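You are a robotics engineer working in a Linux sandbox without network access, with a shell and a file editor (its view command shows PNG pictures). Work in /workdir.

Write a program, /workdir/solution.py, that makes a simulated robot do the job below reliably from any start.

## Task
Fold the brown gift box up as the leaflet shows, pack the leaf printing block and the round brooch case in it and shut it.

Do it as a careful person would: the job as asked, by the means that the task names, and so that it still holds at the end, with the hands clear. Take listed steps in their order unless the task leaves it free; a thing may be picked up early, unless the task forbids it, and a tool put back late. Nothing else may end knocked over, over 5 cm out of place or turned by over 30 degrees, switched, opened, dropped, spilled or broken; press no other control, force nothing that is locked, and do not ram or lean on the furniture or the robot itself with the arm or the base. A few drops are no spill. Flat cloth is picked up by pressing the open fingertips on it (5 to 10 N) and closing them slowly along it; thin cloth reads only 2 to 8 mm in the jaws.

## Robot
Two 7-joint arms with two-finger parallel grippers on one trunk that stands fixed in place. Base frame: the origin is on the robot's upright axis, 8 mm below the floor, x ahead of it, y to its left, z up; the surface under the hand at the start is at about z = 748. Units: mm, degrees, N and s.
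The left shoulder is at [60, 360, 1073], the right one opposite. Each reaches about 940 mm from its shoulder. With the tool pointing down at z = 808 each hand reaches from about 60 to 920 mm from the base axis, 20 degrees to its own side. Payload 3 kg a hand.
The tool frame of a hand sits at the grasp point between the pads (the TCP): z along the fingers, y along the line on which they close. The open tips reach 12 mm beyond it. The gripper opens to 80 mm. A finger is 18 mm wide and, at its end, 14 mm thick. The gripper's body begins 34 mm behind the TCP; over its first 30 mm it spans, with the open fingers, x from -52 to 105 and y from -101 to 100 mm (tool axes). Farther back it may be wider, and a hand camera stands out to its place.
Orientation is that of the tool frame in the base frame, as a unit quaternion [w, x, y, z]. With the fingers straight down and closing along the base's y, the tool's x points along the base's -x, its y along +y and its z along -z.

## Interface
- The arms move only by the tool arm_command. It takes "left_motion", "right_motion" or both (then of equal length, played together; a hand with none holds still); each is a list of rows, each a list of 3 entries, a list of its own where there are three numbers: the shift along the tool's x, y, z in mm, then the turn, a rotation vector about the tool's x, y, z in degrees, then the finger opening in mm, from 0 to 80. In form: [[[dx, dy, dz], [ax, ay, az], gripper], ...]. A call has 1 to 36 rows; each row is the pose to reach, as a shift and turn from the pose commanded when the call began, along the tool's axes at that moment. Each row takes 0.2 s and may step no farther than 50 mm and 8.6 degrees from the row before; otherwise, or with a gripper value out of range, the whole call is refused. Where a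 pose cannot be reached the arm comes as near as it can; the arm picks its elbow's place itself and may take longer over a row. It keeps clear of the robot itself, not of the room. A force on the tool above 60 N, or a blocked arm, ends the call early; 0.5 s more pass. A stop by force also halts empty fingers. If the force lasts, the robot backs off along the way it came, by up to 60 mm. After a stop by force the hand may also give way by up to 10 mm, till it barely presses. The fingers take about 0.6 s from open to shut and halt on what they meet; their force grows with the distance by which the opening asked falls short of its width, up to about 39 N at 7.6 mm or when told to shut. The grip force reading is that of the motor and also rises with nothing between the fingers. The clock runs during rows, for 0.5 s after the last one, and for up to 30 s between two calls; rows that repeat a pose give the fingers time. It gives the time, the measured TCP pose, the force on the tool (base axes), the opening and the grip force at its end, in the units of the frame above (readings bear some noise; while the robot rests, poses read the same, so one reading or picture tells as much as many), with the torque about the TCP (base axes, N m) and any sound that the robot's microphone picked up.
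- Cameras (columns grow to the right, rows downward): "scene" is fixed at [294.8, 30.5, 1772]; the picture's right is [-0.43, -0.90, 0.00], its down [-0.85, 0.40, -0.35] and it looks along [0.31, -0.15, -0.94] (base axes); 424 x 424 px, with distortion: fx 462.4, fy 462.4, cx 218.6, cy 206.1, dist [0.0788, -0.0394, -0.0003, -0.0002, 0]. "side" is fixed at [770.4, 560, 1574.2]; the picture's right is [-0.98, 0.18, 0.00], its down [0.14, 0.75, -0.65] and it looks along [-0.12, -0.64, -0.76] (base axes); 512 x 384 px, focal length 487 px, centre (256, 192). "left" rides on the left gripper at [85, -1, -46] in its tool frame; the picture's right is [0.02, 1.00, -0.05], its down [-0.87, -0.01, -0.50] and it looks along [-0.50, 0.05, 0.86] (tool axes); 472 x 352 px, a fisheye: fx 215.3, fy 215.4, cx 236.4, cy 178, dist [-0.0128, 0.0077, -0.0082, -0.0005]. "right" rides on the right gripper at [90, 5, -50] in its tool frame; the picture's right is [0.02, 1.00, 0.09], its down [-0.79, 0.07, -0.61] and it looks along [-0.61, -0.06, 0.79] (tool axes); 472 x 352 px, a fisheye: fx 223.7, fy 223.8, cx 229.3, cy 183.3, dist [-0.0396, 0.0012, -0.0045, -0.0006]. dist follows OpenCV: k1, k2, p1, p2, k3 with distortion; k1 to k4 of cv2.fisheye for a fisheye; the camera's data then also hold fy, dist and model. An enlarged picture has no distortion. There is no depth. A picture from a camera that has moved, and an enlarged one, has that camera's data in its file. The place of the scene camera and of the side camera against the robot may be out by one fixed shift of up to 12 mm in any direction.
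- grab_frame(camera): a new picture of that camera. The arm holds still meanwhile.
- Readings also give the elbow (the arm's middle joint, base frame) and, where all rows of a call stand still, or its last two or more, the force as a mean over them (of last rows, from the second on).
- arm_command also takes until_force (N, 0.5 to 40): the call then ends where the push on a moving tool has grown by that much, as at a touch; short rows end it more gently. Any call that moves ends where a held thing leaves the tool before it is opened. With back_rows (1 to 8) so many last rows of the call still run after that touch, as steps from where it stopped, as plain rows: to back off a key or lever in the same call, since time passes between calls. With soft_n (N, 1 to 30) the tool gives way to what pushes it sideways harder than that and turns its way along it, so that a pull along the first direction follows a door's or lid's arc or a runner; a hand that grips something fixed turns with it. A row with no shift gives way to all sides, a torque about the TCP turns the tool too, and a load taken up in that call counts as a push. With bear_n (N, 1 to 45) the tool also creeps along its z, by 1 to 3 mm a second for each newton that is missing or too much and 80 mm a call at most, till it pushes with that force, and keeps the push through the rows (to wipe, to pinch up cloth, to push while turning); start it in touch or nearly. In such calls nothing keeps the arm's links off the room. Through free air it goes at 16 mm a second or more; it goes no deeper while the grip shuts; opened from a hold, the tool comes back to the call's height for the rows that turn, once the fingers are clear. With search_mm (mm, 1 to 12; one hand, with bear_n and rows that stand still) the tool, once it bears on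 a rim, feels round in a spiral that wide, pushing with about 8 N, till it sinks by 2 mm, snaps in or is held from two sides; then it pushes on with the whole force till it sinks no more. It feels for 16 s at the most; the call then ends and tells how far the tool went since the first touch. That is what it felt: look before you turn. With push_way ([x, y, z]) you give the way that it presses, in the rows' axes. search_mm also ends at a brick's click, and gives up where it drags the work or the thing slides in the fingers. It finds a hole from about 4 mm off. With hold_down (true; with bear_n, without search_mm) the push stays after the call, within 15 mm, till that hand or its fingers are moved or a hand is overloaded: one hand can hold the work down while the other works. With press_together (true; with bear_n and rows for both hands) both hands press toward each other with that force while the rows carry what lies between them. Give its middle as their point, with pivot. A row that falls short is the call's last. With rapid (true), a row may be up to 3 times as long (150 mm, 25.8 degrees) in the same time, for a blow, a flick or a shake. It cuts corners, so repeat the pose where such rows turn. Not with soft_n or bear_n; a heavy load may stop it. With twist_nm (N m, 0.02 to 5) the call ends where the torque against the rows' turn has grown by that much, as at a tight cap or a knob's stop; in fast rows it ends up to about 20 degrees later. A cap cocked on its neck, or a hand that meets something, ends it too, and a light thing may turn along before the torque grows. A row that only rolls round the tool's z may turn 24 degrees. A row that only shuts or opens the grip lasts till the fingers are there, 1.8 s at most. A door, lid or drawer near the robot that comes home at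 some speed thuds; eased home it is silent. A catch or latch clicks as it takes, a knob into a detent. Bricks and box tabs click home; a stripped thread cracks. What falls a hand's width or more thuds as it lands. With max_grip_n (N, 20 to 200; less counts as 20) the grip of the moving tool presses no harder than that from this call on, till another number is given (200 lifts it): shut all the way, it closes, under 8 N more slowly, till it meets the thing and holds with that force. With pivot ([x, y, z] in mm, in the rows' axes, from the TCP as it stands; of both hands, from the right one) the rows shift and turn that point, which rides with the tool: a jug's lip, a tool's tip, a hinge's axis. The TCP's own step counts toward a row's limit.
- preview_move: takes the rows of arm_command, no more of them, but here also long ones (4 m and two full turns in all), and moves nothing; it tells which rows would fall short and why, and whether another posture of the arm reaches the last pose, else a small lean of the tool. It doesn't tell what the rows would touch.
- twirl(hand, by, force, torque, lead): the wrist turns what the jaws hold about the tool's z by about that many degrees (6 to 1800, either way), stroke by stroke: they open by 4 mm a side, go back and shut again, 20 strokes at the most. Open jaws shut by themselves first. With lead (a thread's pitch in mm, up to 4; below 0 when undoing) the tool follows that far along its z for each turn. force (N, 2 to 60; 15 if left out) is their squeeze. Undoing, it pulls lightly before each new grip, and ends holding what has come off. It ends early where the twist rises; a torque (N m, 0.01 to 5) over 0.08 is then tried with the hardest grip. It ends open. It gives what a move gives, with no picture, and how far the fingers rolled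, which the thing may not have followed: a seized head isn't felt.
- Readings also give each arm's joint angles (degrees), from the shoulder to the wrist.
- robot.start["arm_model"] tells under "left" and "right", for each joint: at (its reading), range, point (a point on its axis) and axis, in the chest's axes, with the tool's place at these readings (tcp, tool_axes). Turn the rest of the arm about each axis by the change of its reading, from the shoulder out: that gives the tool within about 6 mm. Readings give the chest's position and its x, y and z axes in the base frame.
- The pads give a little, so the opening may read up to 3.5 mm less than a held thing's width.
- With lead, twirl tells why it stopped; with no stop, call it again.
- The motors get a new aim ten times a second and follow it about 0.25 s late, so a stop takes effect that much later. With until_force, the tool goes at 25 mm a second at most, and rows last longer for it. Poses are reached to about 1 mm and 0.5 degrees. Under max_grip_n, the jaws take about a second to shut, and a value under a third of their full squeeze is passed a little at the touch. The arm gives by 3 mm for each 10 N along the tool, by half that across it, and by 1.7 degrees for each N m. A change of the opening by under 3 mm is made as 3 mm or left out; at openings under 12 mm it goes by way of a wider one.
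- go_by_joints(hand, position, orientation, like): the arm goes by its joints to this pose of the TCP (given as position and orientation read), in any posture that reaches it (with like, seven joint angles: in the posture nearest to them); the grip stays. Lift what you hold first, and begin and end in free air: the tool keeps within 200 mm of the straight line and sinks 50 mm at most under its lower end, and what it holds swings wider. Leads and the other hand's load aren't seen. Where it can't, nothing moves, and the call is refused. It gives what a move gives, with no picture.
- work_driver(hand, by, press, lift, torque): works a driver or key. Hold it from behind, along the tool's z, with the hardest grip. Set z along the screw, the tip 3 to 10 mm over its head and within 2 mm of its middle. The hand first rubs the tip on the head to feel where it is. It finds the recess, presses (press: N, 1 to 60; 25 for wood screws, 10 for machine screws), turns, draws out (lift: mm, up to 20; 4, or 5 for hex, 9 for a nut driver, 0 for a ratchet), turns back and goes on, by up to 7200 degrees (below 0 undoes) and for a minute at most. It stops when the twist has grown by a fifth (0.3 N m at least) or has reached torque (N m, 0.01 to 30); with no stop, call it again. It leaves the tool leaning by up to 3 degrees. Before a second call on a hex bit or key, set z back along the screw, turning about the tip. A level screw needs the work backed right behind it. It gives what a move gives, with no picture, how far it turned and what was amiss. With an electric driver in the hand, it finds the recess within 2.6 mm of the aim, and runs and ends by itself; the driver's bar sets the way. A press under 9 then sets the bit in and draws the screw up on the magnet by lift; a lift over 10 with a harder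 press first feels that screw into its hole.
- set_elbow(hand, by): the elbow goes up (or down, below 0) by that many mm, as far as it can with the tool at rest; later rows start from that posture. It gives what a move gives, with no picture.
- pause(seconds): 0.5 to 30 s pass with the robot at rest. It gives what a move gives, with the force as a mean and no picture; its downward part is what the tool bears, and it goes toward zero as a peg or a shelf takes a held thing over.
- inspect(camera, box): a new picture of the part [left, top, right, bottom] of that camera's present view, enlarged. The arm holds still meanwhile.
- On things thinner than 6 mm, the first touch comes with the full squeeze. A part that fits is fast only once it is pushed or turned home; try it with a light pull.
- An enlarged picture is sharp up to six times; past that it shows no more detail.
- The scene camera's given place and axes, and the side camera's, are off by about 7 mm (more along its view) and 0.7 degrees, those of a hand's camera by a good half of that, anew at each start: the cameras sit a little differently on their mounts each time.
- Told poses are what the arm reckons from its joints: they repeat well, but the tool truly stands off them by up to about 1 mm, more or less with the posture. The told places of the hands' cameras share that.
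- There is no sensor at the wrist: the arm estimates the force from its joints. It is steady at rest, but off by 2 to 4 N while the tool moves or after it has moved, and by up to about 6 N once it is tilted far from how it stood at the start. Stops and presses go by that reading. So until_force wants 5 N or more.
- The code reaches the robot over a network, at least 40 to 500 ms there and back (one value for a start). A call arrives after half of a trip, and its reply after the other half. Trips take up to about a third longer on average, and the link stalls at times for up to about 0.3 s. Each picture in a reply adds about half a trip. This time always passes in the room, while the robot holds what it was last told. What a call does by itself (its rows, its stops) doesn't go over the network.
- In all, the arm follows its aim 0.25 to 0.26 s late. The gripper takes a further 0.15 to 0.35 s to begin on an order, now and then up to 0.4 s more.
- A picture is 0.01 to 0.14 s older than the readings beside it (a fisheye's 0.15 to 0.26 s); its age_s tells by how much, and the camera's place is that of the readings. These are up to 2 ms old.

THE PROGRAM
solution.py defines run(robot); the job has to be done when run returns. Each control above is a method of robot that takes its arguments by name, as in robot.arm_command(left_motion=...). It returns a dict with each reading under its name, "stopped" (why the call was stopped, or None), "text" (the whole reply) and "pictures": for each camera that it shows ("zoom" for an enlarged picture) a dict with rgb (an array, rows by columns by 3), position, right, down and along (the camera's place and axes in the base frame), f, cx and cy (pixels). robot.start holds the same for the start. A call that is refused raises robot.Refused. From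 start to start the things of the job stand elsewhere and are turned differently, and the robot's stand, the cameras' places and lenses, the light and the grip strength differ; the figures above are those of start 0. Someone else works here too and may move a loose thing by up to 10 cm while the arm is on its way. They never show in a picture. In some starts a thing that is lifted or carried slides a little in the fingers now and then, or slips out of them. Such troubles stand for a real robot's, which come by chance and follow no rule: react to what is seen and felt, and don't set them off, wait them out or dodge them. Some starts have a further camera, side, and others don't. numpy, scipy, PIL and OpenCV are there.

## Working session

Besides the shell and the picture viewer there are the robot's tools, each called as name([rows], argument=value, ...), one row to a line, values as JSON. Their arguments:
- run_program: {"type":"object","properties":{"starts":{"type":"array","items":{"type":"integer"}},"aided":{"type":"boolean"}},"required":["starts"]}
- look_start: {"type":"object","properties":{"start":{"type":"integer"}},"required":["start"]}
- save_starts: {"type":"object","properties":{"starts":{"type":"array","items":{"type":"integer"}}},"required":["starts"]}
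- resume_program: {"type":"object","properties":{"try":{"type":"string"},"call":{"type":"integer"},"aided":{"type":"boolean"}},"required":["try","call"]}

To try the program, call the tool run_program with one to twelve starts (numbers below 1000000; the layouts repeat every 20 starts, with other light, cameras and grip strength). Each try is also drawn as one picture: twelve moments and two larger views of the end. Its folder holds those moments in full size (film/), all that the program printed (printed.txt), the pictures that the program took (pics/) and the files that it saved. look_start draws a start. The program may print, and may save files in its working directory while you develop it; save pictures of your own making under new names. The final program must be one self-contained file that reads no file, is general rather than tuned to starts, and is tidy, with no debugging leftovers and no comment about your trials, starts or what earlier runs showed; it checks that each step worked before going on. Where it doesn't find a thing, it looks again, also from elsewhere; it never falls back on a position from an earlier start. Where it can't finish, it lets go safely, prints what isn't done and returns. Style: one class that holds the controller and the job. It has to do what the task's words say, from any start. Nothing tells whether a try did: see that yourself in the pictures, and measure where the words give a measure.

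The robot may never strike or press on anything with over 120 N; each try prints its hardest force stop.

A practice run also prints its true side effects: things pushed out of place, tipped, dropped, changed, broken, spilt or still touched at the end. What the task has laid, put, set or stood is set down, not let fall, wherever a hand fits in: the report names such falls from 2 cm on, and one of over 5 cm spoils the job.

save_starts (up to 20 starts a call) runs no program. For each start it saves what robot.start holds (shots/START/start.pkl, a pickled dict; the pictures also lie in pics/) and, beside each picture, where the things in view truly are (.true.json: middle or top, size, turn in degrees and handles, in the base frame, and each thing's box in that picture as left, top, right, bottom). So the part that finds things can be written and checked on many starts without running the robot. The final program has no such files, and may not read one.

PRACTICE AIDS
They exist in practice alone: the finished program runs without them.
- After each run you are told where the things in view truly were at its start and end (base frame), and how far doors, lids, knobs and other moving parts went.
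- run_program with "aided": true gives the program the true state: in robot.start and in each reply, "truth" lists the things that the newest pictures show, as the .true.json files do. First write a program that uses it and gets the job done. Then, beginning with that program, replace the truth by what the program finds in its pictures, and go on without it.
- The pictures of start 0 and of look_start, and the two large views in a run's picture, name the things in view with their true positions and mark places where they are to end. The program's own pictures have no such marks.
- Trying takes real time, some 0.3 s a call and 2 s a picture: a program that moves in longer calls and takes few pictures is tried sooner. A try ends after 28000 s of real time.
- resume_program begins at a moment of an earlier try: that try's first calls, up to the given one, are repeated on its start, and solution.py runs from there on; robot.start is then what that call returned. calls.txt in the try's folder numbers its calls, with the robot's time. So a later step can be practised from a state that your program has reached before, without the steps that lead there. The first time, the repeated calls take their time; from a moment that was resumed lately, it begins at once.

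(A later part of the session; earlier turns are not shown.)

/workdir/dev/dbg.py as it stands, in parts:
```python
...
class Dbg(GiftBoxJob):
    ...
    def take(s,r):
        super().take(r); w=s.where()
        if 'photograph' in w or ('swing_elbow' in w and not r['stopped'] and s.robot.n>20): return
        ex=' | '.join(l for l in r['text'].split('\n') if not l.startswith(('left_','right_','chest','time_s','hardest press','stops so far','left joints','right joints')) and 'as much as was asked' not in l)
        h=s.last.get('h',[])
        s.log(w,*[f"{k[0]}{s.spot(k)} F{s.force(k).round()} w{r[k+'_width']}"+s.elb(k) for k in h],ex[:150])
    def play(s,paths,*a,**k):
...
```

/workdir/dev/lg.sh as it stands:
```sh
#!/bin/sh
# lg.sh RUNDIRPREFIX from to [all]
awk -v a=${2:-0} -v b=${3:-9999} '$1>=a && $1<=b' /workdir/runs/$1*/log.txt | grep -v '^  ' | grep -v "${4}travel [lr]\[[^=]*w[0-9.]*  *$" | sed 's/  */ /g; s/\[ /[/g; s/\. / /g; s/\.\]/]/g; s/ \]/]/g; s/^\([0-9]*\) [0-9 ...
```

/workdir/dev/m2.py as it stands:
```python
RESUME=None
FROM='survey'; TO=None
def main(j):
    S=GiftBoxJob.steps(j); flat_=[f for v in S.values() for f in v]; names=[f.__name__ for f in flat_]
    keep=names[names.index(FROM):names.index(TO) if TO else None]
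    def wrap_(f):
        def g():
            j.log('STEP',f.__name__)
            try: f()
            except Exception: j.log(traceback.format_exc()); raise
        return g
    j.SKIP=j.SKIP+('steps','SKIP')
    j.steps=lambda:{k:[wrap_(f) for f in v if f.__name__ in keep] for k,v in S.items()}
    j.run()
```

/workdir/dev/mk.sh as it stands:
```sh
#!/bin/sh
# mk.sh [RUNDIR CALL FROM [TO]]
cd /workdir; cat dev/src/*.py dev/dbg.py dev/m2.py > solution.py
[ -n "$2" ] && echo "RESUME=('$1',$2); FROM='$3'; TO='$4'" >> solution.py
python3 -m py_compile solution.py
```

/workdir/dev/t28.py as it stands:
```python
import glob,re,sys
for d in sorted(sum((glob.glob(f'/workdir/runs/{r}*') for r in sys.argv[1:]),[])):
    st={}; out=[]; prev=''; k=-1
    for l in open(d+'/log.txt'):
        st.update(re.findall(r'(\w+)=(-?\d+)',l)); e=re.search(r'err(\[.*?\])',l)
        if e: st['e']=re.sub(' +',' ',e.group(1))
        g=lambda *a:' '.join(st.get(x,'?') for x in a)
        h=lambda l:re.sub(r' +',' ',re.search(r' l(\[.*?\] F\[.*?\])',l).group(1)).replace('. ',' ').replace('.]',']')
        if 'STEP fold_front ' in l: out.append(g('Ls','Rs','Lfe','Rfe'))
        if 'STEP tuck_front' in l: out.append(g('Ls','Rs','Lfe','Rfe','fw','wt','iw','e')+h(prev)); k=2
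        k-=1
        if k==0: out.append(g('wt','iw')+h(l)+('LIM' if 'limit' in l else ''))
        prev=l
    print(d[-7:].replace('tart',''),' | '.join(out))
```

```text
truly, parts that move: brown gift box left side turns from 90 (shut) to 0 (open) degrees: -0 at the start, -0 to 145.8 on the way, 89.6 at the end; brown gift box back wall turns from 90 (shut) to 0 (open) degrees: -0 at the start, -0.8 to 90.5 on the way, 87.5 at the end; brown gift box right side turns from 90 (shut) to 0 (open) degrees: -0 at the start, -0 to 146.1 on the way, 89.6 at the end; brown gift box front wall turns from 90 (shut) to 0 (open) degrees: -0 at the start, -0.7 to 90.9 on the way, 89.4 at the end; brown gift box left back ear turns from 90 (shut) to 0 (open) degrees: 0 at the start, -22.1 to 149.3 on the way, 89.4 at the end; brown gift box left front ear turns from 90 (shut) to 0 (open) degrees: -0 at the start, -21.7 to 145.6 on the way, 89.6 at the end; brown gift box wall top turns from 90 (shut) to 0 (open) degrees: -0 at the start, -1.2 to 93.8 on the way, 90.3 at the end; brown gift box right back ear turns from 90 (shut) to 0 (open) degrees: 0 at the start, -23.1 to 146.9 on the way, 89.4 at the end
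The box is folded, packed and shut.

start 1003: the program ran to its end; ended at 1139 s after 467 calls; force stops 0; side effects: none; picture: runs/062_start1003/film.png
truly, at the start (base frame, mm): brown gift box middle [390.0, -199.0, 732.0], turned -176.0 degrees; leaf printing block middle [575.0, 52.0, 752.0], turned 155.0 degrees; brown gift box inside top [391.0, -201.0, 734.0], turned -176.0 degrees; round brooch case middle [536.0, 141.0, 752.0], turned 42.0 degrees; brown gift box left lid wing middle [497.0, -402.0, 732.0], turned to 0.0 degrees (shut 90.0, open 0.0); goods board middle [582.0, 100.0, 737.0], turned -154.0 degrees; brown gift box lid middle [406.0, -405.0, 732.0], turned to 0.0 degrees (shut 90.0, open 0.0); brown gift box left back ear middle [499.0, -297.0, 732.0], turned to 0.0 degrees (shut 90.0, open 0.0); brown gift box back wall middle [399.0, -305.0, 732.0], turned to -0.0 degrees (shut 90.0, open 0.0); brown gift box lid flap middle [414.0, -502.0, 732.0], turned to 0.0 degrees (shut 90.0, open 0.0); brown gift box right lid wing middle [316.0, -416.0, 732.0], turned to 0.0 degrees (shut 90.0, open 0.0); brown gift box left side middle [491.0, -191.0, 732.0], turned to -0.0 degrees (shut 90.0, open 0.0); brown gift box right back ear middle [298.0, -312.0, 732.0], turned to 0.0 degrees (shut 90.0, open 0.0); brown gift box right side middle [290.0, -207.0, 732.0], turned to -0.0 degrees (shut 90.0, open 0.0); brown gift box left front ear middle [483.0, -84.0, 732.0], turned to -0.0 degrees (shut 90.0, open 0.0); brown gift box inner wall middle [378.0, -38.0, 732.0], turned to 0.0 degrees (shut 90.0, open 0.0)
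truly, at the end (base frame, mm): brown gift box middle [509.0, -196.0, 732.0], turned 178.0 degrees; leaf printing block middle [515.0, -179.0, 742.0], turned 177.0 degrees; brown gift box inside top [509.0, -198.0, 734.0], turned 178.0 degrees; round brooch case middle [493.0, -237.0, 742.0], turned 31.0 degrees; goods board middle [582.0, 100.0, 737.0], turned -154.0 degrees; brown gift box wall top middle [513.0, -118.0, 781.0], turned to 91.6 degrees (shut 90.0, open 0.0); brown gift box front wall middle [513.0, -114.0, 757.0], turned to 89.4 degrees (shut 90.0, open 0.0); brown gift box left front ear middle [560.0, -120.0, 757.0], turned to 89.6 degrees (shut 90.0, open 0.0); brown gift box lid flap middle [512.0, -126.0, 762.0], turned to 87.2 degrees (shut 90.0, open 0.0); brown gift box inner wall middle [512.0, -121.0, 757.0], turned to 87.5 degrees (shut 90.0, open 0.0); brown gift box right front ear middle [465.0, -116.0, 757.0], turned to 89.6 degrees (shut 90.0, open 0.0); brown gift box left back ear middle [555.0, -277.0, 757.0], turned to 89.4 degrees (shut 90.0, open 0.0); brown gift box back wall middle [506.0, -279.0, 757.0], turned to 87.4 degrees (shut 90.0, open 0.0); brown gift box right back ear middle [457.0, -272.0, 757.0], turned to 89.4 degrees (shut 90.0, open 0.0); brown gift box lid middle [509.0, -203.0, 781.0], turned to 92.3 degrees (shut 90.0, open 0.0); brown gift box left lid wing middle [581.0, -203.0, 763.0], turned to 91.0 degrees (shut 90.0, open 0.0)
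truly, parts that move: brown gift box left lid wing turns from 90 (shut) to 0 (open) degrees: 0 at the start, 0 to 152.5 on the way, 91 at the end; brown gift box lid turns from 90 (shut) to 0 (open) degrees: 0 at the start, -1 to 92.3 on the way, 92.3 at the end; brown gift box left back ear turns from 90 (shut) to 0 (open) degrees: 0 at the start, -26.1 to 151.2 on the way, 89.4 at the end; brown gift box back wall turns from 90 (shut) to 0 (open) degrees: -0 at the start, -2.9 to 90.5 on the way, 87.4 at the end; brown gift box lid flap turns from 90 (shut) to 0 (open) degrees: 0 at the start, -2.4 to 112.5 on the way, 87.2 at the end; brown gift box right lid wing turns from 90 (shut) to 0 (open) degrees: 0 at the start, 0 to 153.2 on the way, 91.4 at the end; brown gift box left side turns from 90 (shut) to 0 (open) degrees: -0 at the start, -0 to 147.1 on the way, 89.6 at the end; brown gift box right back ear turns from 90 (shut) to 0 (open) degrees: 0 at the start, -24.3 to 149.3 on the way, 89.4 at the end
The box is folded, packed and shut.

start 1004: the program ran to its end; ended at 624 s after 217 calls; force stops 0; side effects: none; picture: runs/062_start1004/film.png
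truly, at the start (base frame, mm): brown gift box middle [436.0, -230.0, 736.0], turned -172.0 degrees; leaf printing block middle [464.0, 168.0, 755.0], turned -127.0 degrees; brown gift box inside top [436.0, -232.0, 737.0], turned -172.0 degrees; round brooch case middle [418.0, 233.0, 755.0], turned 130.0 degrees; gift box leaflet middle [773.0, -202.0, 867.0], turned -98.0 degrees; brown gift box left side middle [536.0, -216.0, 736.0], turned to -0.0 degrees (shut 90.0, open 0.0); brown gift box left back ear middle [551.0, -320.0, 736.0], turned to 0.0 degrees (shut 90.0, open 0.0); brown gift box left front ear middle [520.0, -109.0, 736.0], turned to -0.0 degrees (shut 90.0, open 0.0); brown gift box back wall middle [451.0, -335.0, 736.0], turned to -0.0 degrees (shut 90.0, open 0.0); brown gift box front wall middle [420.0, -125.0, 736.0], turned to -0.0 degrees (shut 90.0, open 0.0); brown gift box wall top middle [416.0, -98.0, 736.0], turned to -0.0 degrees (shut 90.0, open 0.0); brown gift box left lid wing middle [556.0, -425.0, 736.0], turned to 0.0 degrees (shut 90.0, open 0.0); brown gift box inner wall middle [412.0, -70.0, 736.0], turned to 0.0 degrees (shut 90.0, open 0.0); brown gift box right side middle [336.0, -245.0, 736.0], turned to -0.0 degrees (shut 90.0, open 0.0); goods board middle [431.0, 209.0, 741.0], turned -151.0 degrees; brown gift box lid middle [466.0, -435.0, 736.0], turned to 0.0 degrees (shut 90.0, open 0.0)
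truly, at the end (base frame, mm): brown gift box middle [477.0, -201.0, 736.0], turned -178.0 degrees; leaf printing block middle [464.0, 168.0, 755.0], turned -127.0 degrees; brown gift box inside top [477.0, -202.0, 738.0], turned -178.0 degrees; brown gift box right back ear middle [426.0, -283.0, 765.0], turned to 86.0 degrees (shut 90.0, open 0.0); brown gift box left back ear middle [535.0, -278.0, 766.0], turned to 87.5 degrees (shut 90.0, open 0.0); brown gift box back wall middle [481.0, -307.0, 736.0], turned to -0.0 degrees (shut 90.0, open 0.0); brown gift box inner wall middle [473.0, -96.0, 809.0], turned to 16.3 degrees (shut 90.0, open 0.0); brown gift box right side middle [396.0, -204.0, 760.0], turned to 78.6 degrees (shut 90.0, open 0.0); brown gift box left side middle [559.0, -198.0, 760.0], turned to 77.0 degrees (shut 90.0, open 0.0); brown gift box wall top middle [473.0, -93.0, 781.0], turned to 22.4 degrees (shut 90.0, open 0.0); brown gift box lid middle [485.0, -408.0, 736.0], turned to 0.0 degrees (shut 90.0, open 0.0); brown gift box right lid wing middle [394.0, -414.0, 736.0], turned to 0.2 degrees (shut 90.0, open 0.0); brown gift box left lid wing middle [576.0, -407.0, 736.0], turned to 0.2 degrees (shut 90.0, open 0.0); brown gift box front wall middle [473.0, -106.0, 757.0], turned to 58.6 degrees (shut 90.0, open 0.0); brown gift box left front ear middle [527.0, -119.0, 766.0], turned to 87.8 degrees (shut 90.0, open 0.0); brown gift box right front ear middle [421.0, -124.0, 766.0], turned to 88.9 degrees (shut 90.0, open 0.0)
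truly, parts that move: brown gift box left side turns from 90 (shut) to 0 (open) degrees: -0 at the start, -0 to 145.2 on the way, 77 at the end; brown gift box left back ear turns from 90 (shut) to 0 (open) degrees: 0 at the start, -19.1 to 151 on the way, 87.5 at the end; brown gift box left front ear turns from 90 (shut) to 0 (open) degrees: -0 at the start, -18.9 to 149 on the way, 87.8 at the end; brown gift box back wall turns from 90 (shut) to 0 (open) degrees: -0 at the start, -0.5 to 1.3 on the way, -0 at the end; brown gift box front wall turns from 90 (shut) to 0 (open) degrees: -0 at the start, -0.4 to 104.5 on the way, 58.6 at the end; brown gift box wall top turns from 90 (shut) to 0 (open) degrees: -0 at the start, -0.3 to 39.3 on the way, 22.4 at the end; brown gift box left lid wing turns from 90 (shut) to 0 (open) degrees: 0 at the start, 0 to 0.2 on the way, 0.2 at the end; brown gift box inner wall turns from 90 (shut) to 0 (open) degrees: 0 at the start, -1.7 to 50.2 on the way, 16.3 at the end
Stopped: the ears are in the way of the inner wall. Not done: folding and locking the front wall, folding the back wall, folding the wings and the flap, packing the block and the case, shutting the lid.

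start 1005: the program ran to its end; ended at 1181 s after 502 calls; force stops 0; side effects: none; picture: runs/062_start1005/film.png
truly, at the start (base frame, mm): brown gift box middle [494.0, -148.0, 742.0], turned 124.0 degrees; leaf printing block middle [610.0, 148.0, 760.0], turned 98.0 degrees; brown gift box inside top [493.0, -149.0, 744.0], turned 124.0 degrees; round brooch case middle [571.0, 251.0, 761.0], turned 47.0 degrees; brown gift box left side middle [550.0, -232.0, 742.0], turned to -0.0 degrees (shut 90.0, open 0.0); brown gift box left front ear middle [640.0, -173.0, 742.0], turned to -0.0 degrees (shut 90.0, open 0.0); gift box leaflet middle [814.0, -162.0, 873.0], turned -90.0 degrees; brown gift box left back ear middle [462.0, -291.0, 742.0], turned to 0.0 degrees (shut 90.0, open 0.0); brown gift box front wall middle [583.0, -89.0, 742.0], turned to -0.0 degrees (shut 90.0, open 0.0); brown gift box wall top middle [606.0, -74.0, 742.0], turned to -0.0 degrees (shut 90.0, open 0.0); brown gift box back wall middle [406.0, -207.0, 742.0], turned to -0.0 degrees (shut 90.0, open 0.0); brown gift box inner wall middle [629.0, -58.0, 742.0], turned to 0.0 degrees (shut 90.0, open 0.0); brown gift box left lid wing middle [370.0, -340.0, 742.0], turned to 0.0 degrees (shut 90.0, open 0.0); goods board middle [599.0, 183.0, 746.0], turned -148.0 degrees; brown gift box right side middle [438.0, -64.0, 742.0], turned to -0.0 degrees (shut 90.0, open 0.0); brown gift box right front ear middle [528.0, -4.0, 742.0], turned to -0.0 degrees (shut 90.0, open 0.0)
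truly, at the end (base frame, mm): brown gift box middle [520.0, -99.0, 742.0], turned 178.0 degrees; leaf printing block middle [524.0, -81.0, 752.0], turned 178.0 degrees; brown gift box inside top [520.0, -101.0, 744.0], turned 178.0 degrees; round brooch case middle [506.0, -141.0, 752.0], turned 34.0 degrees; goods board middle [599.0, 183.0, 746.0], turned -148.0 degrees; brown gift box wall top middle [522.0, -20.0, 791.0], turned to 91.4 degrees (shut 90.0, open 0.0); brown gift box front wall middle [522.0, -17.0, 767.0], turned to 89.4 degrees (shut 90.0, open 0.0); brown gift box left front ear middle [570.0, -22.0, 767.0], turned to 89.6 degrees (shut 90.0, open 0.0); brown gift box lid flap middle [522.0, -29.0, 774.0], turned to 87.8 degrees (shut 90.0, open 0.0); brown gift box inner wall middle [522.0, -24.0, 767.0], turned to 87.8 degrees (shut 90.0, open 0.0); brown gift box left back ear middle [567.0, -179.0, 767.0], turned to 89.4 degrees (shut 90.0, open 0.0); brown gift box right front ear middle [475.0, -19.0, 767.0], turned to 89.6 degrees (shut 90.0, open 0.0); brown gift box back wall middle [517.0, -182.0, 767.0], turned to 87.3 degrees (shut 90.0, open 0.0); brown gift box right back ear middle [468.0, -176.0, 767.0], turned to 89.4 degrees (shut 90.0, open 0.0); gift box leaflet middle [814.0, -162.0, 873.0], turned -90.0 degrees; brown gift box lid middle [520.0, -106.0, 792.0], turned to 91.7 degrees (shut 90.0, open 0.0)
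truly, parts that move: brown gift box left side turns from 90 (shut) to 0 (open) degrees: -0 at the start, -0 to 146.2 on the way, 89.5 at the end; brown gift box left front ear turns from 90 (shut) to 0 (open) degrees: -0 at the start, -23.2 to 151 on the way, 89.6 at the end; brown gift box left back ear turns from 90 (shut) to 0 (open) degrees: 0 at the start, -23.6 to 151.2 on the way, 89.4 at the end; brown gift box front wall turns from 90 (shut) to 0 (open) degrees: -0 at the start, -1.1 to 90.6 on the way, 89.4 at the end; brown gift box wall top turns from 90 (shut) to 0 (open) degrees: -0 at the start, -0.3 to 97.6 on the way, 91.4 at the end; brown gift box back wall turns from 90 (shut) to 0 (open) degrees: -0 at the start, -0.2 to 90.5 on the way, 87.3 at the end; brown gift box inner wall turns from 90 (shut) to 0 (open) degrees: 0 at the start, -0.7 to 109 on the way, 87.8 at the end; brown gift box left lid wing turns from 90 (shut) to 0 (open) degrees: 0 at the start, 0 to 151.4 on the way, 90.6 at the end
The box is folded, packed and shut.

start 1006: the program ran to its end; ended at 1063 s after 437 calls; force stops 0; side effects: none; picture: runs/062_start1006/film.png
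truly, at the start (base frame, mm): brown gift box middle [711.0, -271.0, 732.0], turned 140.0 degrees; leaf printing block middle [716.0, 124.0, 750.0], turned 177.0 degrees; brown gift box inside top [710.0, -272.0, 733.0], turned 140.0 degrees; round brooch case middle [665.0, 235.0, 751.0], turned -112.0 degrees; brown gift box back wall middle [642.0, -352.0, 732.0], turned to -0.0 degrees (shut 90.0, open 0.0); brown gift box right back ear middle [565.0, -287.0, 732.0], turned to 0.0 degrees (shut 90.0, open 0.0); brown gift box lid middle [577.0, -429.0, 732.0], turned to 0.0 degrees (shut 90.0, open 0.0); brown gift box right lid wing middle [506.0, -373.0, 732.0], turned to 0.0 degrees (shut 90.0, open 0.0); brown gift box left back ear middle [720.0, -417.0, 732.0], turned to 0.0 degrees (shut 90.0, open 0.0); brown gift box left lid wing middle [645.0, -490.0, 732.0], turned to 0.0 degrees (shut 90.0, open 0.0); brown gift box right side middle [633.0, -206.0, 732.0], turned to -0.0 degrees (shut 90.0, open 0.0); brown gift box lid flap middle [515.0, -503.0, 732.0], turned to 0.0 degrees (shut 90.0, open 0.0); goods board middle [694.0, 171.0, 736.0], turned -145.0 degrees; brown gift box left side middle [788.0, -336.0, 732.0], turned to -0.0 degrees (shut 90.0, open 0.0); brown gift box front wall middle [779.0, -190.0, 732.0], turned to -0.0 degrees (shut 90.0, open 0.0); brown gift box right front ear middle [703.0, -124.0, 732.0], turned to -0.0 degrees (shut 90.0, open 0.0)
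truly, at the end (base frame, mm): brown gift box middle [585.0, -94.0, 732.0], turned -168.0 degrees; leaf printing block middle [587.0, -75.0, 741.0], turned -168.0 degrees; brown gift box inside top [586.0, -95.0, 733.0], turned -168.0 degrees; round brooch case middle [583.0, -140.0, 742.0], turned -122.0 degrees; goods board middle [694.0, 171.0, 736.0], turned -145.0 degrees; brown gift box wall top middle [568.0, -17.0, 781.0], turned to 90.3 degrees (shut 90.0, open 0.0); brown gift box left front ear middle [615.0, -7.0, 756.0], turned to 89.6 degrees (shut 90.0, open 0.0); brown gift box front wall middle [568.0, -14.0, 756.0], turned to 89.4 degrees (shut 90.0, open 0.0); brown gift box lid flap middle [570.0, -25.0, 762.0], turned to 87.5 degrees (shut 90.0, open 0.0); brown gift box inner wall middle [569.0, -21.0, 756.0], turned to 88.9 degrees (shut 90.0, open 0.0); brown gift box back wall middle [603.0, -174.0, 756.0], turned to 87.4 degrees (shut 90.0, open 0.0); brown gift box left back ear middle [650.0, -160.0, 756.0], turned to 89.4 degrees (shut 90.0, open 0.0); brown gift box right front ear middle [522.0, -27.0, 756.0], turned to 89.6 degrees (shut 90.0, open 0.0); brown gift box right back ear middle [554.0, -181.0, 756.0], turned to 89.4 degrees (shut 90.0, open 0.0); brown gift box lid middle [587.0, -101.0, 781.0], turned to 92.0 degrees (shut 90.0, open 0.0); brown gift box left lid wing middle [656.0, -82.0, 762.0], turned to 90.4 degrees (shut 90.0, open 0.0)
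truly, parts that move: brown gift box back wall turns from 90 (shut) to 0 (open) degrees: -0 at the start, -0.8 to 90.5 on the way, 87.4 at the end; brown gift box right back ear turns from 90 (shut) to 0 (open) degrees: 0 at the start, -18.1 to 150.5 on the way, 89.4 at the end; brown gift box lid turns from 90 (shut) to 0 (open) degrees: 0 at the start, -0.1 to 92 on the way, 92 at the end; brown gift box right lid wing turns from 90 (shut) to 0 (open) degrees: 0 at the start, -0.1 to 153.3 on the way, 91.6 at the end; brown gift box left back ear turns from 90 (shut) to 0 (open) degrees: 0 at the start, -21.3 to 150.9 on the way, 89.4 at the end; brown gift box left lid wing turns from 90 (shut) to 0 (open) degrees: 0 at the start, 0 to 151.2 on the way, 90.4 at the end; brown gift box right side turns from 90 (shut) to 0 (open) degrees: -0 at the start, -0 to 144.2 on the way, 89.5 at the end; brown gift box lid flap turns from 90 (shut) to 0 (open) degrees: 0 at the start, -2.4 to 112 on the way, 87.5 at the end
The box is folded, packed and shut.

start 1007: the program ran to its end; ended at 1095 s after 428 calls; force stops 0; side effects: none; picture: runs/062_start1007/film.png
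truly, at the start (base frame, mm): brown gift box middle [420.0, -101.0, 745.0], turned -144.0 degrees; leaf printing block middle [483.0, 124.0, 765.0], turned -161.0 degrees; brown gift box inside top [421.0, -103.0, 747.0], turned -144.0 degrees; round brooch case middle [558.0, 225.0, 764.0], turned 123.0 degrees; brown gift box left back ear middle [564.0, -128.0, 745.0], turned to 0.0 degrees (shut 90.0, open 0.0); brown gift box left lid wing middle [617.0, -219.0, 745.0], turned to 0.0 degrees (shut 90.0, open 0.0); brown gift box back wall middle [482.0, -188.0, 745.0], turned to -0.0 degrees (shut 90.0, open 0.0); brown gift box lid middle [541.0, -270.0, 745.0], turned to 0.0 degrees (shut 90.0, open 0.0); goods board middle [528.0, 159.0, 750.0], turned 139.0 degrees; brown gift box left side middle [502.0, -42.0, 745.0], turned to -0.0 degrees (shut 90.0, open 0.0); brown gift box lid flap middle [597.0, -348.0, 745.0], turned to 0.0 degrees (shut 90.0, open 0.0); gift box leaflet middle [850.0, -107.0, 876.0], turned -78.0 degrees; brown gift box right lid wing middle [469.0, -325.0, 745.0], turned to 0.0 degrees (shut 90.0, open 0.0); brown gift box right back ear middle [400.0, -246.0, 745.0], turned to 0.0 degrees (shut 90.0, open 0.0); brown gift box left front ear middle [440.0, 45.0, 745.0], turned to -0.0 degrees (shut 90.0, open 0.0); brown gift box right side middle [338.0, -160.0, 745.0], turned to -0.0 degrees (shut 90.0, open 0.0)
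truly, at the end (base frame, mm): brown gift box middle [531.0, -131.0, 745.0], turned -176.0 degrees; leaf printing block middle [534.0, -112.0, 756.0], turned -176.0 degrees; brown gift box inside top [532.0, -133.0, 747.0], turned -176.0 degrees; round brooch case middle [520.0, -176.0, 755.0], turned 113.0 degrees; goods board middle [528.0, 159.0, 750.0], turned 139.0 degrees; brown gift box wall top middle [526.0, -53.0, 794.0], turned to 90.7 degrees (shut 90.0, open 0.0); brown gift box left front ear middle [574.0, -50.0, 770.0], turned to 89.6 degrees (shut 90.0, open 0.0); brown gift box front wall middle [526.0, -50.0, 770.0], turned to 89.4 degrees (shut 90.0, open 0.0); brown gift box lid flap middle [527.0, -61.0, 775.0], turned to 87.4 degrees (shut 90.0, open 0.0); brown gift box inner wall middle [527.0, -57.0, 770.0], turned to 88.4 degrees (shut 90.0, open 0.0); brown gift box back wall middle [537.0, -214.0, 770.0], turned to 87.4 degrees (shut 90.0, open 0.0); brown gift box right front ear middle [479.0, -56.0, 770.0], turned to 89.6 degrees (shut 90.0, open 0.0); brown gift box left back ear middle [586.0, -207.0, 770.0], turned to 89.4 degrees (shut 90.0, open 0.0); brown gift box right back ear middle [487.0, -213.0, 770.0], turned to 89.4 degrees (shut 90.0, open 0.0); brown gift box lid middle [532.0, -139.0, 795.0], turned to 92.2 degrees (shut 90.0, open 0.0); brown gift box left lid wing middle [603.0, -131.0, 776.0], turned to 91.1 degrees (shut 90.0, open 0.0)
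truly, parts that move: brown gift box left back ear turns from 90 (shut) to 0 (open) degrees: 0 at the start, -24.9 to 150.5 on the way, 89.4 at the end; brown gift box left lid wing turns from 90 (shut) to 0 (open) degrees: 0 at the start, 0 to 152.7 on the way, 91.1 at the end; brown gift box back wall turns from 90 (shut) to 0 (open) degrees: -0 at the start, -1.1 to 90.5 on the way, 87.4 at the end; brown gift box lid turns from 90 (shut) to 0 (open) degrees: 0 at the start, -1.1 to 92.2 on the way, 92.2 at the end; brown gift box left side turns from 90 (shut) to 0 (open) degrees: -0 at the start, -0 to 146.7 on the way, 89.5 at the end; brown gift box lid flap turns from 90 (shut) to 0 (open) degrees: 0 at the start, -2.1 to 113.5 on the way, 87.4 at the end; brown gift box right lid wing turns from 90 (shut) to 0 (open) degrees: 0 at the start, 0 to 152.9 on the way, 91.3 at the end; brown gift box right back ear turns from 90 (shut) to 0 (open) degrees: 0 at the start, -18.4 to 150.5 on the way, 89.4 at the end
The box is folded, packed and shut.

start 1008: the program ran to its end; ended at 517 s after 210 calls; force stops 0; side effects: none; picture: runs/062_start1008/film.png
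truly, at the start (base frame, mm): brown gift box middle [405.0, -181.0, 740.0], turned -169.0 degrees; leaf printing block middle [391.0, 209.0, 759.0], turned -49.0 degrees; brown gift box inside top [405.0, -183.0, 741.0], turned -169.0 degrees; round brooch case middle [373.0, 317.0, 758.0], turned 110.0 degrees; brown gift box left side middle [504.0, -162.0, 740.0], turned to -0.0 degrees (shut 90.0, open 0.0); brown gift box left back ear middle [524.0, -266.0, 740.0], turned to 0.0 degrees (shut 90.0, open 0.0); brown gift box back wall middle [425.0, -285.0, 740.0], turned to -0.0 degrees (shut 90.0, open 0.0); brown gift box left front ear middle [484.0, -56.0, 740.0], turned to -0.0 degrees (shut 90.0, open 0.0); brown gift box left lid wing middle [534.0, -370.0, 740.0], turned to 0.0 degrees (shut 90.0, open 0.0); brown gift box front wall middle [385.0, -77.0, 740.0], turned to -0.0 degrees (shut 90.0, open 0.0); brown gift box lid middle [444.0, -384.0, 740.0], turned to 0.0 degrees (shut 90.0, open 0.0); brown gift box right side middle [306.0, -200.0, 740.0], turned to -0.0 degrees (shut 90.0, open 0.0); brown gift box right back ear middle [326.0, -304.0, 740.0], turned to 0.0 degrees (shut 90.0, open 0.0); brown gift box wall top middle [380.0, -49.0, 740.0], turned to -0.0 degrees (shut 90.0, open 0.0); gift box leaflet middle [709.0, -19.0, 871.0], turned -93.0 degrees; brown gift box inner wall middle [374.0, -22.0, 740.0], turned to 0.0 degrees (shut 90.0, open 0.0)
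truly, at the end (base frame, mm): brown gift box middle [400.0, -93.0, 740.0], turned -171.0 degrees; leaf printing block middle [391.0, 209.0, 759.0], turned -49.0 degrees; brown gift box inside top [400.0, -95.0, 741.0], turned -171.0 degrees; round brooch case middle [373.0, 317.0, 758.0], turned 110.0 degrees; brown gift box wall top middle [387.0, -16.0, 789.0], turned to 89.3 degrees (shut 90.0, open 0.0); brown gift box inner wall middle [387.0, -20.0, 765.0], turned to 89.8 degrees (shut 90.0, open 0.0); brown gift box front wall middle [386.0, -13.0, 764.0], turned to 89.4 degrees (shut 90.0, open 0.0); brown gift box right front ear middle [340.0, -24.0, 765.0], turned to 89.6 degrees (shut 90.0, open 0.0); brown gift box left front ear middle [434.0, -8.0, 765.0], turned to 89.6 degrees (shut 90.0, open 0.0); brown gift box right side middle [324.0, -106.0, 764.0], turned to 89.2 degrees (shut 90.0, open 0.0); brown gift box left side middle [475.0, -81.0, 764.0], turned to 89.2 degrees (shut 90.0, open 0.0); brown gift box right back ear middle [364.0, -181.0, 765.0], turned to 84.7 degrees (shut 90.0, open 0.0); brown gift box back wall middle [417.0, -198.0, 740.0], turned to -0.1 degrees (shut 90.0, open 0.0); brown gift box left back ear middle [462.0, -165.0, 765.0], turned to 85.3 degrees (shut 90.0, open 0.0); brown gift box lid middle [434.0, -298.0, 740.0], turned to 0.1 degrees (shut 90.0, open 0.0); brown gift box right lid wing middle [345.0, -316.0, 740.0], turned to 0.2 degrees (shut 90.0, open 0.0)
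truly, parts that move: brown gift box left side turns from 90 (shut) to 0 (open) degrees: -0 at the start, -0 to 146.7 on the way, 89.2 at the end; brown gift box left back ear turns from 90 (shut) to 0 (open) degrees: 0 at the start, -24.9 to 150.7 on the way, 85.3 at the end; brown gift box back wall turns from 90 (shut) to 0 (open) degrees: -0 at the start, -1 to 1.2 on the way, -0.1 at the end; brown gift box left front ear turns from 90 (shut) to 0 (open) degrees: -0 at the start, -24.5 to 147.1 on the way, 89.6 at the end; brown gift box left lid wing turns from 90 (shut) to 0 (open) degrees: 0 at the start, 0 to 0.1 on the way, 0.1 at the end; brown gift box front wall turns from 90 (shut) to 0 (open) degrees: -0 at the start, -0.8 to 90.6 on the way, 89.4 at the end; brown gift box lid turns from 90 (shut) to 0 (open) degrees: 0 at the start, -0.3 to 1 on the way, 0.1 at the end; brown gift box right side turns from 90 (shut) to 0 (open) degrees: -0 at the start, -0 to 147.4 on the way, 89.2 at the end
The left hand could not be drawn back: a pose stays out of reach
Stopped: a pose stays out of reach. Not done: folding and locking the front wall, folding the back wall, folding the wings and the flap, packing the block and the case, shutting the lid.

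start 1009: the program ran to its end; ended at 1139 s after 428 calls; force stops 0; side effects: none; picture: runs/062_start1009/film.png
truly, at the start (base frame, mm): brown gift box middle [523.0, -12.0, 748.0], turned -166.0 degrees; leaf printing block middle [556.0, 278.0, 766.0], turned 173.0 degrees; brown gift box inside top [523.0, -13.0, 749.0], turned -166.0 degrees; round brooch case middle [474.0, 274.0, 766.0], turned 157.0 degrees; gift box leaflet middle [824.0, -57.0, 879.0], turned -87.0 degrees; brown gift box left back ear middle [646.0, -90.0, 748.0], turned to 0.0 degrees (shut 90.0, open 0.0); brown gift box left side middle [621.0, 13.0, 748.0], turned to -0.0 degrees (shut 90.0, open 0.0); goods board middle [533.0, 282.0, 752.0], turned -101.0 degrees; brown gift box back wall middle [549.0, -115.0, 748.0], turned to -0.0 degrees (shut 90.0, open 0.0); brown gift box left lid wing middle [662.0, -194.0, 748.0], turned to 0.0 degrees (shut 90.0, open 0.0); brown gift box left front ear middle [594.0, 117.0, 748.0], turned to -0.0 degrees (shut 90.0, open 0.0); brown gift box lid middle [573.0, -213.0, 748.0], turned to 0.0 degrees (shut 90.0, open 0.0); brown gift box front wall middle [497.0, 91.0, 748.0], turned to -0.0 degrees (shut 90.0, open 0.0); brown gift box right back ear middle [450.0, -139.0, 748.0], turned to 0.0 degrees (shut 90.0, open 0.0); brown gift box right side middle [424.0, -36.0, 748.0], turned to -0.0 degrees (shut 90.0, open 0.0); brown gift box wall top middle [490.0, 118.0, 748.0], turned to -0.0 degrees (shut 90.0, open 0.0)
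truly, at the end (base frame, mm): brown gift box middle [519.0, 0.0, 748.0], turned 179.0 degrees; leaf printing block middle [524.0, 16.0, 758.0], turned 178.0 degrees; brown gift box inside top [519.0, -2.0, 749.0], turned 179.0 degrees; round brooch case middle [506.0, -44.0, 757.0], turned 146.0 degrees; goods board middle [533.0, 282.0, 752.0], turned -101.0 degrees; brown gift box wall top middle [520.0, 78.0, 797.0], turned to 91.2 degrees (shut 90.0, open 0.0); brown gift box left back ear middle [567.0, -79.0, 772.0], turned to 89.4 degrees (shut 90.0, open 0.0); brown gift box left front ear middle [568.0, 77.0, 773.0], turned to 89.6 degrees (shut 90.0, open 0.0); brown gift box back wall middle [518.0, -83.0, 772.0], turned to 87.4 degrees (shut 90.0, open 0.0); brown gift box front wall middle [520.0, 82.0, 772.0], turned to 89.4 degrees (shut 90.0, open 0.0); brown gift box lid flap middle [520.0, 70.0, 777.0], turned to 87.2 degrees (shut 90.0, open 0.0); brown gift box inner wall middle [520.0, 74.0, 772.0], turned to 88.0 degrees (shut 90.0, open 0.0); brown gift box right front ear middle [473.0, 79.0, 773.0], turned to 89.6 degrees (shut 90.0, open 0.0); brown gift box right back ear middle [469.0, -78.0, 772.0], turned to 89.4 degrees (shut 90.0, open 0.0); brown gift box lid middle [519.0, -7.0, 797.0], turned to 92.4 degrees (shut 90.0, open 0.0); brown gift box left lid wing middle [590.0, -5.0, 778.0], turned to 93.2 degrees (shut 90.0, open 0.0)
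truly, parts that move: brown gift box left back ear turns from 90 (shut) to 0 (open) degrees: 0 at the start, -20.2 to 151.3 on the way, 89.4 at the end; brown gift box left side turns from 90 (shut) to 0 (open) degrees: -0 at the start, -0 to 145.1 on the way, 89.6 at the end; brown gift box back wall turns from 90 (shut) to 0 (open) degrees: -0 at the start, -0.7 to 90.5 on the way, 87.4 at the end; brown gift box left lid wing turns from 90 (shut) to 0 (open) degrees: 0 at the start, 0 to 155.9 on the way, 93.2 at the end; brown gift box left front ear turns from 90 (shut) to 0 (open) degrees: -0 at the start, -19.9 to 146.2 on the way, 89.6 at the end; brown gift box lid turns from 90 (shut) to 0 (open) degrees: 0 at the start, 0 to 92.4 on the way, 92.4 at the end; brown gift box front wall turns from 90 (shut) to 0 (open) degrees: -0 at the start, -1.2 to 90.7 on the way, 89.4 at the end; brown gift box right back ear turns from 90 (shut) to 0 (open) degrees: 0 at the start, -20.5 to 148.7 on the way, 89.4 at the end
The box is folded, packed and shut.
```

```bash
cd /workdir; ls runs/062_start1008; tail -32 runs/062_start1008/calls.txt | cut -c1-200 | awk 'NR<=10 || NR%6==0'
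```

```text
calls.txt
film
film.png
pics
printed.txt
solution.py
179 477.7 s pause
180 480.8 s arm_command
181 482.7 s arm_command
182 484.0 s arm_command
183 485.3 s arm_command
184 486.7 s arm_command
185 487.6 s arm_command
186 488.4 s arm_command
187 489.3 s arm_command
188 490.2 s arm_command
190 492.1 s arm_command
196 497.9 s arm_command
202 510.2 s arm_command
208 515.5 s arm_command
```

```bash
cd /workdir && sed -i 's/,ex\[:150\])/,ex[:300])/' dev/dbg.py && dev/mk.sh && echo "TO='carry_tray'" >> solution.py
```

```text
(no output)
```

run_program(starts=[1004,1008], aided=true)

```text
start 1004: the program ran to its end; ended at 602 s after 213 calls; force stops 0; side effects: gift box back is still touched; picture: runs/063_start1004/film.png
truly, at the start (base frame, mm): brown gift box middle [436.0, -230.0, 736.0], turned -172.0 degrees; leaf printing block middle [464.0, 168.0, 755.0], turned -127.0 degrees; brown gift box inside top [436.0, -232.0, 737.0], turned -172.0 degrees; round brooch case middle [418.0, 233.0, 755.0], turned 130.0 degrees; gift box leaflet middle [773.0, -202.0, 867.0], turned -98.0 degrees; brown gift box left side middle [536.0, -216.0, 736.0], turned to -0.0 degrees (shut 90.0, open 0.0); brown gift box left back ear middle [551.0, -320.0, 736.0], turned to 0.0 degrees (shut 90.0, open 0.0); brown gift box left front ear middle [520.0, -109.0, 736.0], turned to -0.0 degrees (shut 90.0, open 0.0); brown gift box back wall middle [451.0, -335.0, 736.0], turned to -0.0 degrees (shut 90.0, open 0.0); brown gift box front wall middle [420.0, -125.0, 736.0], turned to -0.0 degrees (shut 90.0, open 0.0); brown gift box wall top middle [416.0, -98.0, 736.0], turned to -0.0 degrees (shut 90.0, open 0.0); brown gift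 box left lid wing middle [556.0, -425.0, 736.0], turned to 0.0 degrees (shut 90.0, open 0.0); brown gift box inner wall middle [412.0, -70.0, 736.0], turned to 0.0 degrees (shut 90.0, open 0.0); brown gift box right side middle [336.0, -245.0, 736.0], turned to -0.0 degrees (shut 90.0, open 0.0); goods board middle [431.0, 209.0, 741.0], turned -151.0 degrees; brown gift box lid middle [466.0, -435.0, 736.0], turned to 0.0 degrees (shut 90.0, open 0.0)
truly, at the end (base frame, mm): brown gift box middle [481.0, -163.0, 736.0], turned -179.0 degrees; leaf printing block middle [464.0, 168.0, 755.0], turned -127.0 degrees; brown gift box inside top [481.0, -164.0, 737.0], turned -179.0 degrees; round brooch case middle [418.0, 233.0, 755.0], turned 130.0 degrees; brown gift box front wall middle [479.0, -81.0, 761.0], turned to 89.4 degrees (shut 90.0, open 0.0); brown gift box inner wall middle [479.0, -88.0, 760.0], turned to 86.3 degrees (shut 90.0, open 0.0); brown gift box back wall middle [483.0, -269.0, 736.0], turned to -0.0 degrees (shut 90.0, open 0.0); brown gift box wall top middle [479.0, -84.0, 785.0], turned to 92.9 degrees (shut 90.0, open 0.0); brown gift box right front ear middle [432.0, -85.0, 761.0], turned to 89.6 degrees (shut 90.0, open 0.0); brown gift box left front ear middle [527.0, -83.0, 761.0], turned to 89.6 degrees (shut 90.0, open 0.0); brown gift box right back ear middle [433.0, -244.0, 761.0], turned to 84.6 degrees (shut 90.0, open 0.0); brown gift box left back ear middle [531.0, -242.0, 761.0], turned to 85.2 degrees (shut 90.0, open 0.0); brown gift box lid middle [484.0, -370.0, 736.0], turned to 0.3 degrees (shut 90.0, open 0.0); brown gift box right side middle [404.0, -164.0, 761.0], turned to 89.7 degrees (shut 90.0, open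 0.0); brown gift box left side middle [557.0, -161.0, 761.0], turned to 89.7 degrees (shut 90.0, open 0.0); brown gift box right lid wing middle [394.0, -375.0, 736.0], turned to 0.1 degrees (shut 90.0, open 0.0)
truly, parts that move: brown gift box left side turns from 90 (shut) to 0 (open) degrees: -0 at the start, -0 to 144.1 on the way, 89.7 at the end; brown gift box left back ear turns from 90 (shut) to 0 (open) degrees: 0 at the start, -16.4 to 151 on the way, 85.2 at the end; brown gift box left front ear turns from 90 (shut) to 0 (open) degrees: -0 at the start, -16 to 148.4 on the way, 89.6 at the end; brown gift box back wall turns from 90 (shut) to 0 (open) degrees: -0 at the start, -0.5 to 1.3 on the way, -0 at the end; brown gift box front wall turns from 90 (shut) to 0 (open) degrees: -0 at the start, -0.7 to 91 on the way, 89.4 at the end; brown gift box wall top turns from 90 (shut) to 0 (open) degrees: -0 at the start, -0.3 to 98 on the way, 92.9 at the end; brown gift box left lid wing turns from 90 (shut) to 0 (open) degrees: 0 at the start, 0 to 0.1 on the way, 0.1 at the end; brown gift box inner wall turns from 90 (shut) to 0 (open) degrees: 0 at the start, -6.8 to 106.9 on the way, 86.3 at the end
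The box is folded, packed and shut.

start 1008: the program ran to its end; ended at 507 s after 197 calls; force stops 1, the hardest at 69 N; side effects: gift box back is still touched; picture: runs/063_start1008/film.png
truly, at the start (base frame, mm): brown gift box middle [405.0, -181.0, 740.0], turned -169.0 degrees; leaf printing block middle [391.0, 209.0, 759.0], turned -49.0 degrees; brown gift box inside top [405.0, -183.0, 741.0], turned -169.0 degrees; round brooch case middle [373.0, 317.0, 758.0], turned 110.0 degrees; brown gift box left side middle [504.0, -162.0, 740.0], turned to -0.0 degrees (shut 90.0, open 0.0); brown gift box left back ear middle [524.0, -266.0, 740.0], turned to 0.0 degrees (shut 90.0, open 0.0); brown gift box back wall middle [425.0, -285.0, 740.0], turned to -0.0 degrees (shut 90.0, open 0.0); brown gift box left front ear middle [484.0, -56.0, 740.0], turned to -0.0 degrees (shut 90.0, open 0.0); brown gift box left lid wing middle [534.0, -370.0, 740.0], turned to 0.0 degrees (shut 90.0, open 0.0); brown gift box front wall middle [385.0, -77.0, 740.0], turned to -0.0 degrees (shut 90.0, open 0.0); brown gift box lid middle [444.0, -384.0, 740.0], turned to 0.0 degrees (shut 90.0, open 0.0); brown gift box right side middle [306.0, -200.0, 740.0], turned to -0.0 degrees (shut 90.0, open 0.0); brown gift box right back ear middle [326.0, -304.0, 740.0], turned to 0.0 degrees (shut 90.0, open 0.0); brown gift box wall top middle [380.0, -49.0, 740.0], turned to -0.0 degrees (shut 90.0, open 0.0); gift box leaflet middle [709.0, -19.0, 871.0], turned -93.0 degrees; brown gift box inner wall middle [374.0, -22.0, 740.0], turned to 0.0 degrees (shut 90.0, open 0.0)
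truly, at the end (base frame, mm): brown gift box middle [407.0, -86.0, 740.0], turned -180.0 degrees; leaf printing block middle [391.0, 209.0, 759.0], turned -49.0 degrees; brown gift box inside top [407.0, -88.0, 741.0], turned -180.0 degrees; round brooch case middle [373.0, 317.0, 758.0], turned 110.0 degrees; brown gift box inner wall middle [407.0, -12.0, 764.0], turned to 85.5 degrees (shut 90.0, open 0.0); brown gift box front wall middle [407.0, -5.0, 765.0], turned to 89.4 degrees (shut 90.0, open 0.0); brown gift box back wall middle [408.0, -193.0, 740.0], turned to -0.0 degrees (shut 90.0, open 0.0); brown gift box wall top middle [407.0, -8.0, 789.0], turned to 93.6 degrees (shut 90.0, open 0.0); brown gift box right front ear middle [360.0, -8.0, 764.0], turned to 89.6 degrees (shut 90.0, open 0.0); brown gift box left front ear middle [454.0, -8.0, 764.0], turned to 89.6 degrees (shut 90.0, open 0.0); brown gift box right back ear middle [358.0, -167.0, 764.0], turned to 84.7 degrees (shut 90.0, open 0.0); brown gift box left back ear middle [457.0, -167.0, 764.0], turned to 85.6 degrees (shut 90.0, open 0.0); brown gift box lid middle [408.0, -294.0, 740.0], turned to 0.4 degrees (shut 90.0, open 0.0); brown gift box right side middle [331.0, -87.0, 764.0], turned to 89.7 degrees (shut 90.0, open 0.0); brown gift box left side middle [484.0, -86.0, 764.0], turned to 89.7 degrees (shut 90.0, open 0.0); brown gift box right lid wing middle [317.0, -297.0, 740.0], turned to 0.1 degrees (shut 90.0, open 0.0)
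truly, parts that move: brown gift box left side turns from 90 (shut) to 0 (open) degrees: -0 at the start, -0 to 146.8 on the way, 89.7 at the end; brown gift box left back ear turns from 90 (shut) to 0 (open) degrees: 0 at the start, -25.3 to 150.9 on the way, 85.6 at the end; brown gift box back wall turns from 90 (shut) to 0 (open) degrees: -0 at the start, -0.4 to 1.1 on the way, -0 at the end; brown gift box left front ear turns from 90 (shut) to 0 (open) degrees: -0 at the start, -24.9 to 149.8 on the way, 89.6 at the end; brown gift box left lid wing turns from 90 (shut) to 0 (open) degrees: 0 at the start, 0 to 0.2 on the way, 0.2 at the end; brown gift box front wall turns from 90 (shut) to 0 (open) degrees: -0 at the start, -0.8 to 90.8 on the way, 89.4 at the end; brown gift box lid turns from 90 (shut) to 0 (open) degrees: 0 at the start, 0 to 0.4 on the way, 0.4 at the end; brown gift box right side turns from 90 (shut) to 0 (open) degrees: -0 at the start, -0 to 146 on the way, 89.7 at the end
The box is folded, packed and shut.
```

```bash
cd /workdir && for s in 1004 1008; do a=$(grep 'STEP tuck_front' runs/063_start$s/log.txt | cut -d' ' -f1); echo == $s; python3 dev/t28.py 063_start$s; [ $s = 1004 ] && C=130 dev/lg.sh 063_start$s $((a-6)) $((a+8)); done; grep -m3 'out of reach' runs/063_start1008/log.txt | cut -c1-420
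```

```text
== 1004
art1004 86 87 85 85 | 85 86 88 89 83 35 2 [-0.9 -0.8 0.4 -0.3][-0.5 97.1 65.4] F[-0 1 0] | 68 25[ 1.7 66.2 48.1] F[-1 8 10]
184 grip l[0.4 146.4 33.4] F[-1 1 4] w2.9 fw=0 wt=56 iw=11
185 fold_front l[0.5 83.2 86.8] F[0 3 1] w2.9 Ls=85 Rs=86 Lfe=89 Rfe=89 fw=87 wt=11 iw=-7
186 wait l[0.6 83.1 87.4] F[0 3 1] w2.9 wt=10 tilt1
187 fold_front l[0.3 117.3 77.4] F[-1 -2 1] w2.9 Lfe=88 fw=53 wt=27 iw=1 tilt0
188 grip l[-0.6 116.4 76.6] F[0 -1 1] w41.8 fw=50
189 fold_front l[-0.6 185.7 61.1] F[-2 0 0] w41.8 
190 fold_front l[-0.5 97.1 65.4] F[0 1 0] w41.8 fw=83 wt=35 iw=2 bw=1 tilt1
190 STEP tuck_front 
191 roll_over l[1.7 66.2 48.1] F[-1 8 10] w40.7 Ls=86 Lfe=99 Rfe=101 fw=91 wt=68 iw=25 bw=0 err[-2 -0.8 0.4 0.1] tilt0
192 roll_over l[1.8 64.5 44] F[-2 7 10] w40.7 Rs=87 wt=65 iw=38
193 roll_over l[1.5 63.6 40.3] F[0 3 6] w41.4 Ls=88 Rs=88 Rfe=99 wt=71
194 roll_over l[1 65.7 34] F[0 -1 5] w37.6 Lfe=92 Rfe=92 fw=89 wt=84 iw=36
195 roll_over l[1.1 66.8 33.3] F[0 -2 1] w35.6 WEAK4 row 1 (left hand): HELD Ls=89 Lfe=89 Rfe=89 fw=87 wt=88
196 roll_over l[1 66.6 33] F[0 1 8] w35.4 iw=35
197 roll_over l[1.8 68.1 31.3] F[-1 -1 3] w32.6 WEAK6 row 3 (left hand): HELD Ls=90 Rs=90 fw=90 wt=96 iw=34 err[-2.3 0.4 0.4 0.1]
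198 roll_over l[1 69.3 26.2] F[0 -1 7] w32.6 wt=98 iw=41
== 1008
art1008 88 88 85 86 | 87 87 88 89 87 12 18 [-1.4 0.9 -0.1 -0.2][-0.7 96.7 65.7] F[ 1 2 -0] | 59 40[ 0.3 64.2 46.4] F[-0 2 1]
```

```bash
cd /workdir && n=$(grep 'passed its limit' runs/063_start1008/log.txt | cut -d' ' -f1); C=130 dev/lg.sh 063_start1008 $((n-4)) $((n+2)); grep -o 'GAP[-0-9]*\|LIM[0-9]:[-0-9]*' runs/063_start1008/log.txt | sort | uniq -c | tr '\n' ' '; grep -n pause runs/062_start1004/calls.txt | tail -3; sed -n '164,178p' runs/062_start1008/calls.txt | cut -d' ' -f1,2 | tr '\n' ';'
cat > solution.py <<'EOF'
def run(robot):
    print(robot.start['text'][:1100]); print(robot.start.get('arm_model',{}).get('left',{}).get('range'))
EOF
```

```text
181 roll_over l[0.3 68.7 25.2] F[2 0 2] w33 wt=95
182 roll_over l[0.1 68.3 21.7] F[2 -2 3] w33 wt=97 iw=46
183 roll_over l[0.3 69.5 17] F[1 -1 3] w29.2 Lfe=90 Rfe=90 iw=54
184 tuck_front l[0.7 69.5 12.4] F[2 -1 3] w29.2 iw=57
185 tuck_front l[0 79.6 12.9] F[1 -1 -2] w9.2 WEAK4 row 8 (right hand): the force on the tool passed its limit at 69 N (the readin
186 tuck_front l[0.2 79.4 14.2] F[2 3 -2] w9.2 bw=1
187 wait l[0.2 79.4 14.4] F[3 3 -2] w9.2 fw=90
187 STEP lock_front err[-0.9 0.6 -0.1 -0.6]
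174:174 496.8 s pause
181:181 516.8 s pause
188:188 547.9 s pause
164 445.5;165 447.4;166 449.9;167 452.6;168 456.9;169 460.9;170 462.0;171 463.1;172 464.4;173 465.5;174 467.6;175 468.7;176 470.2;177 471.7;178 474.0;
```

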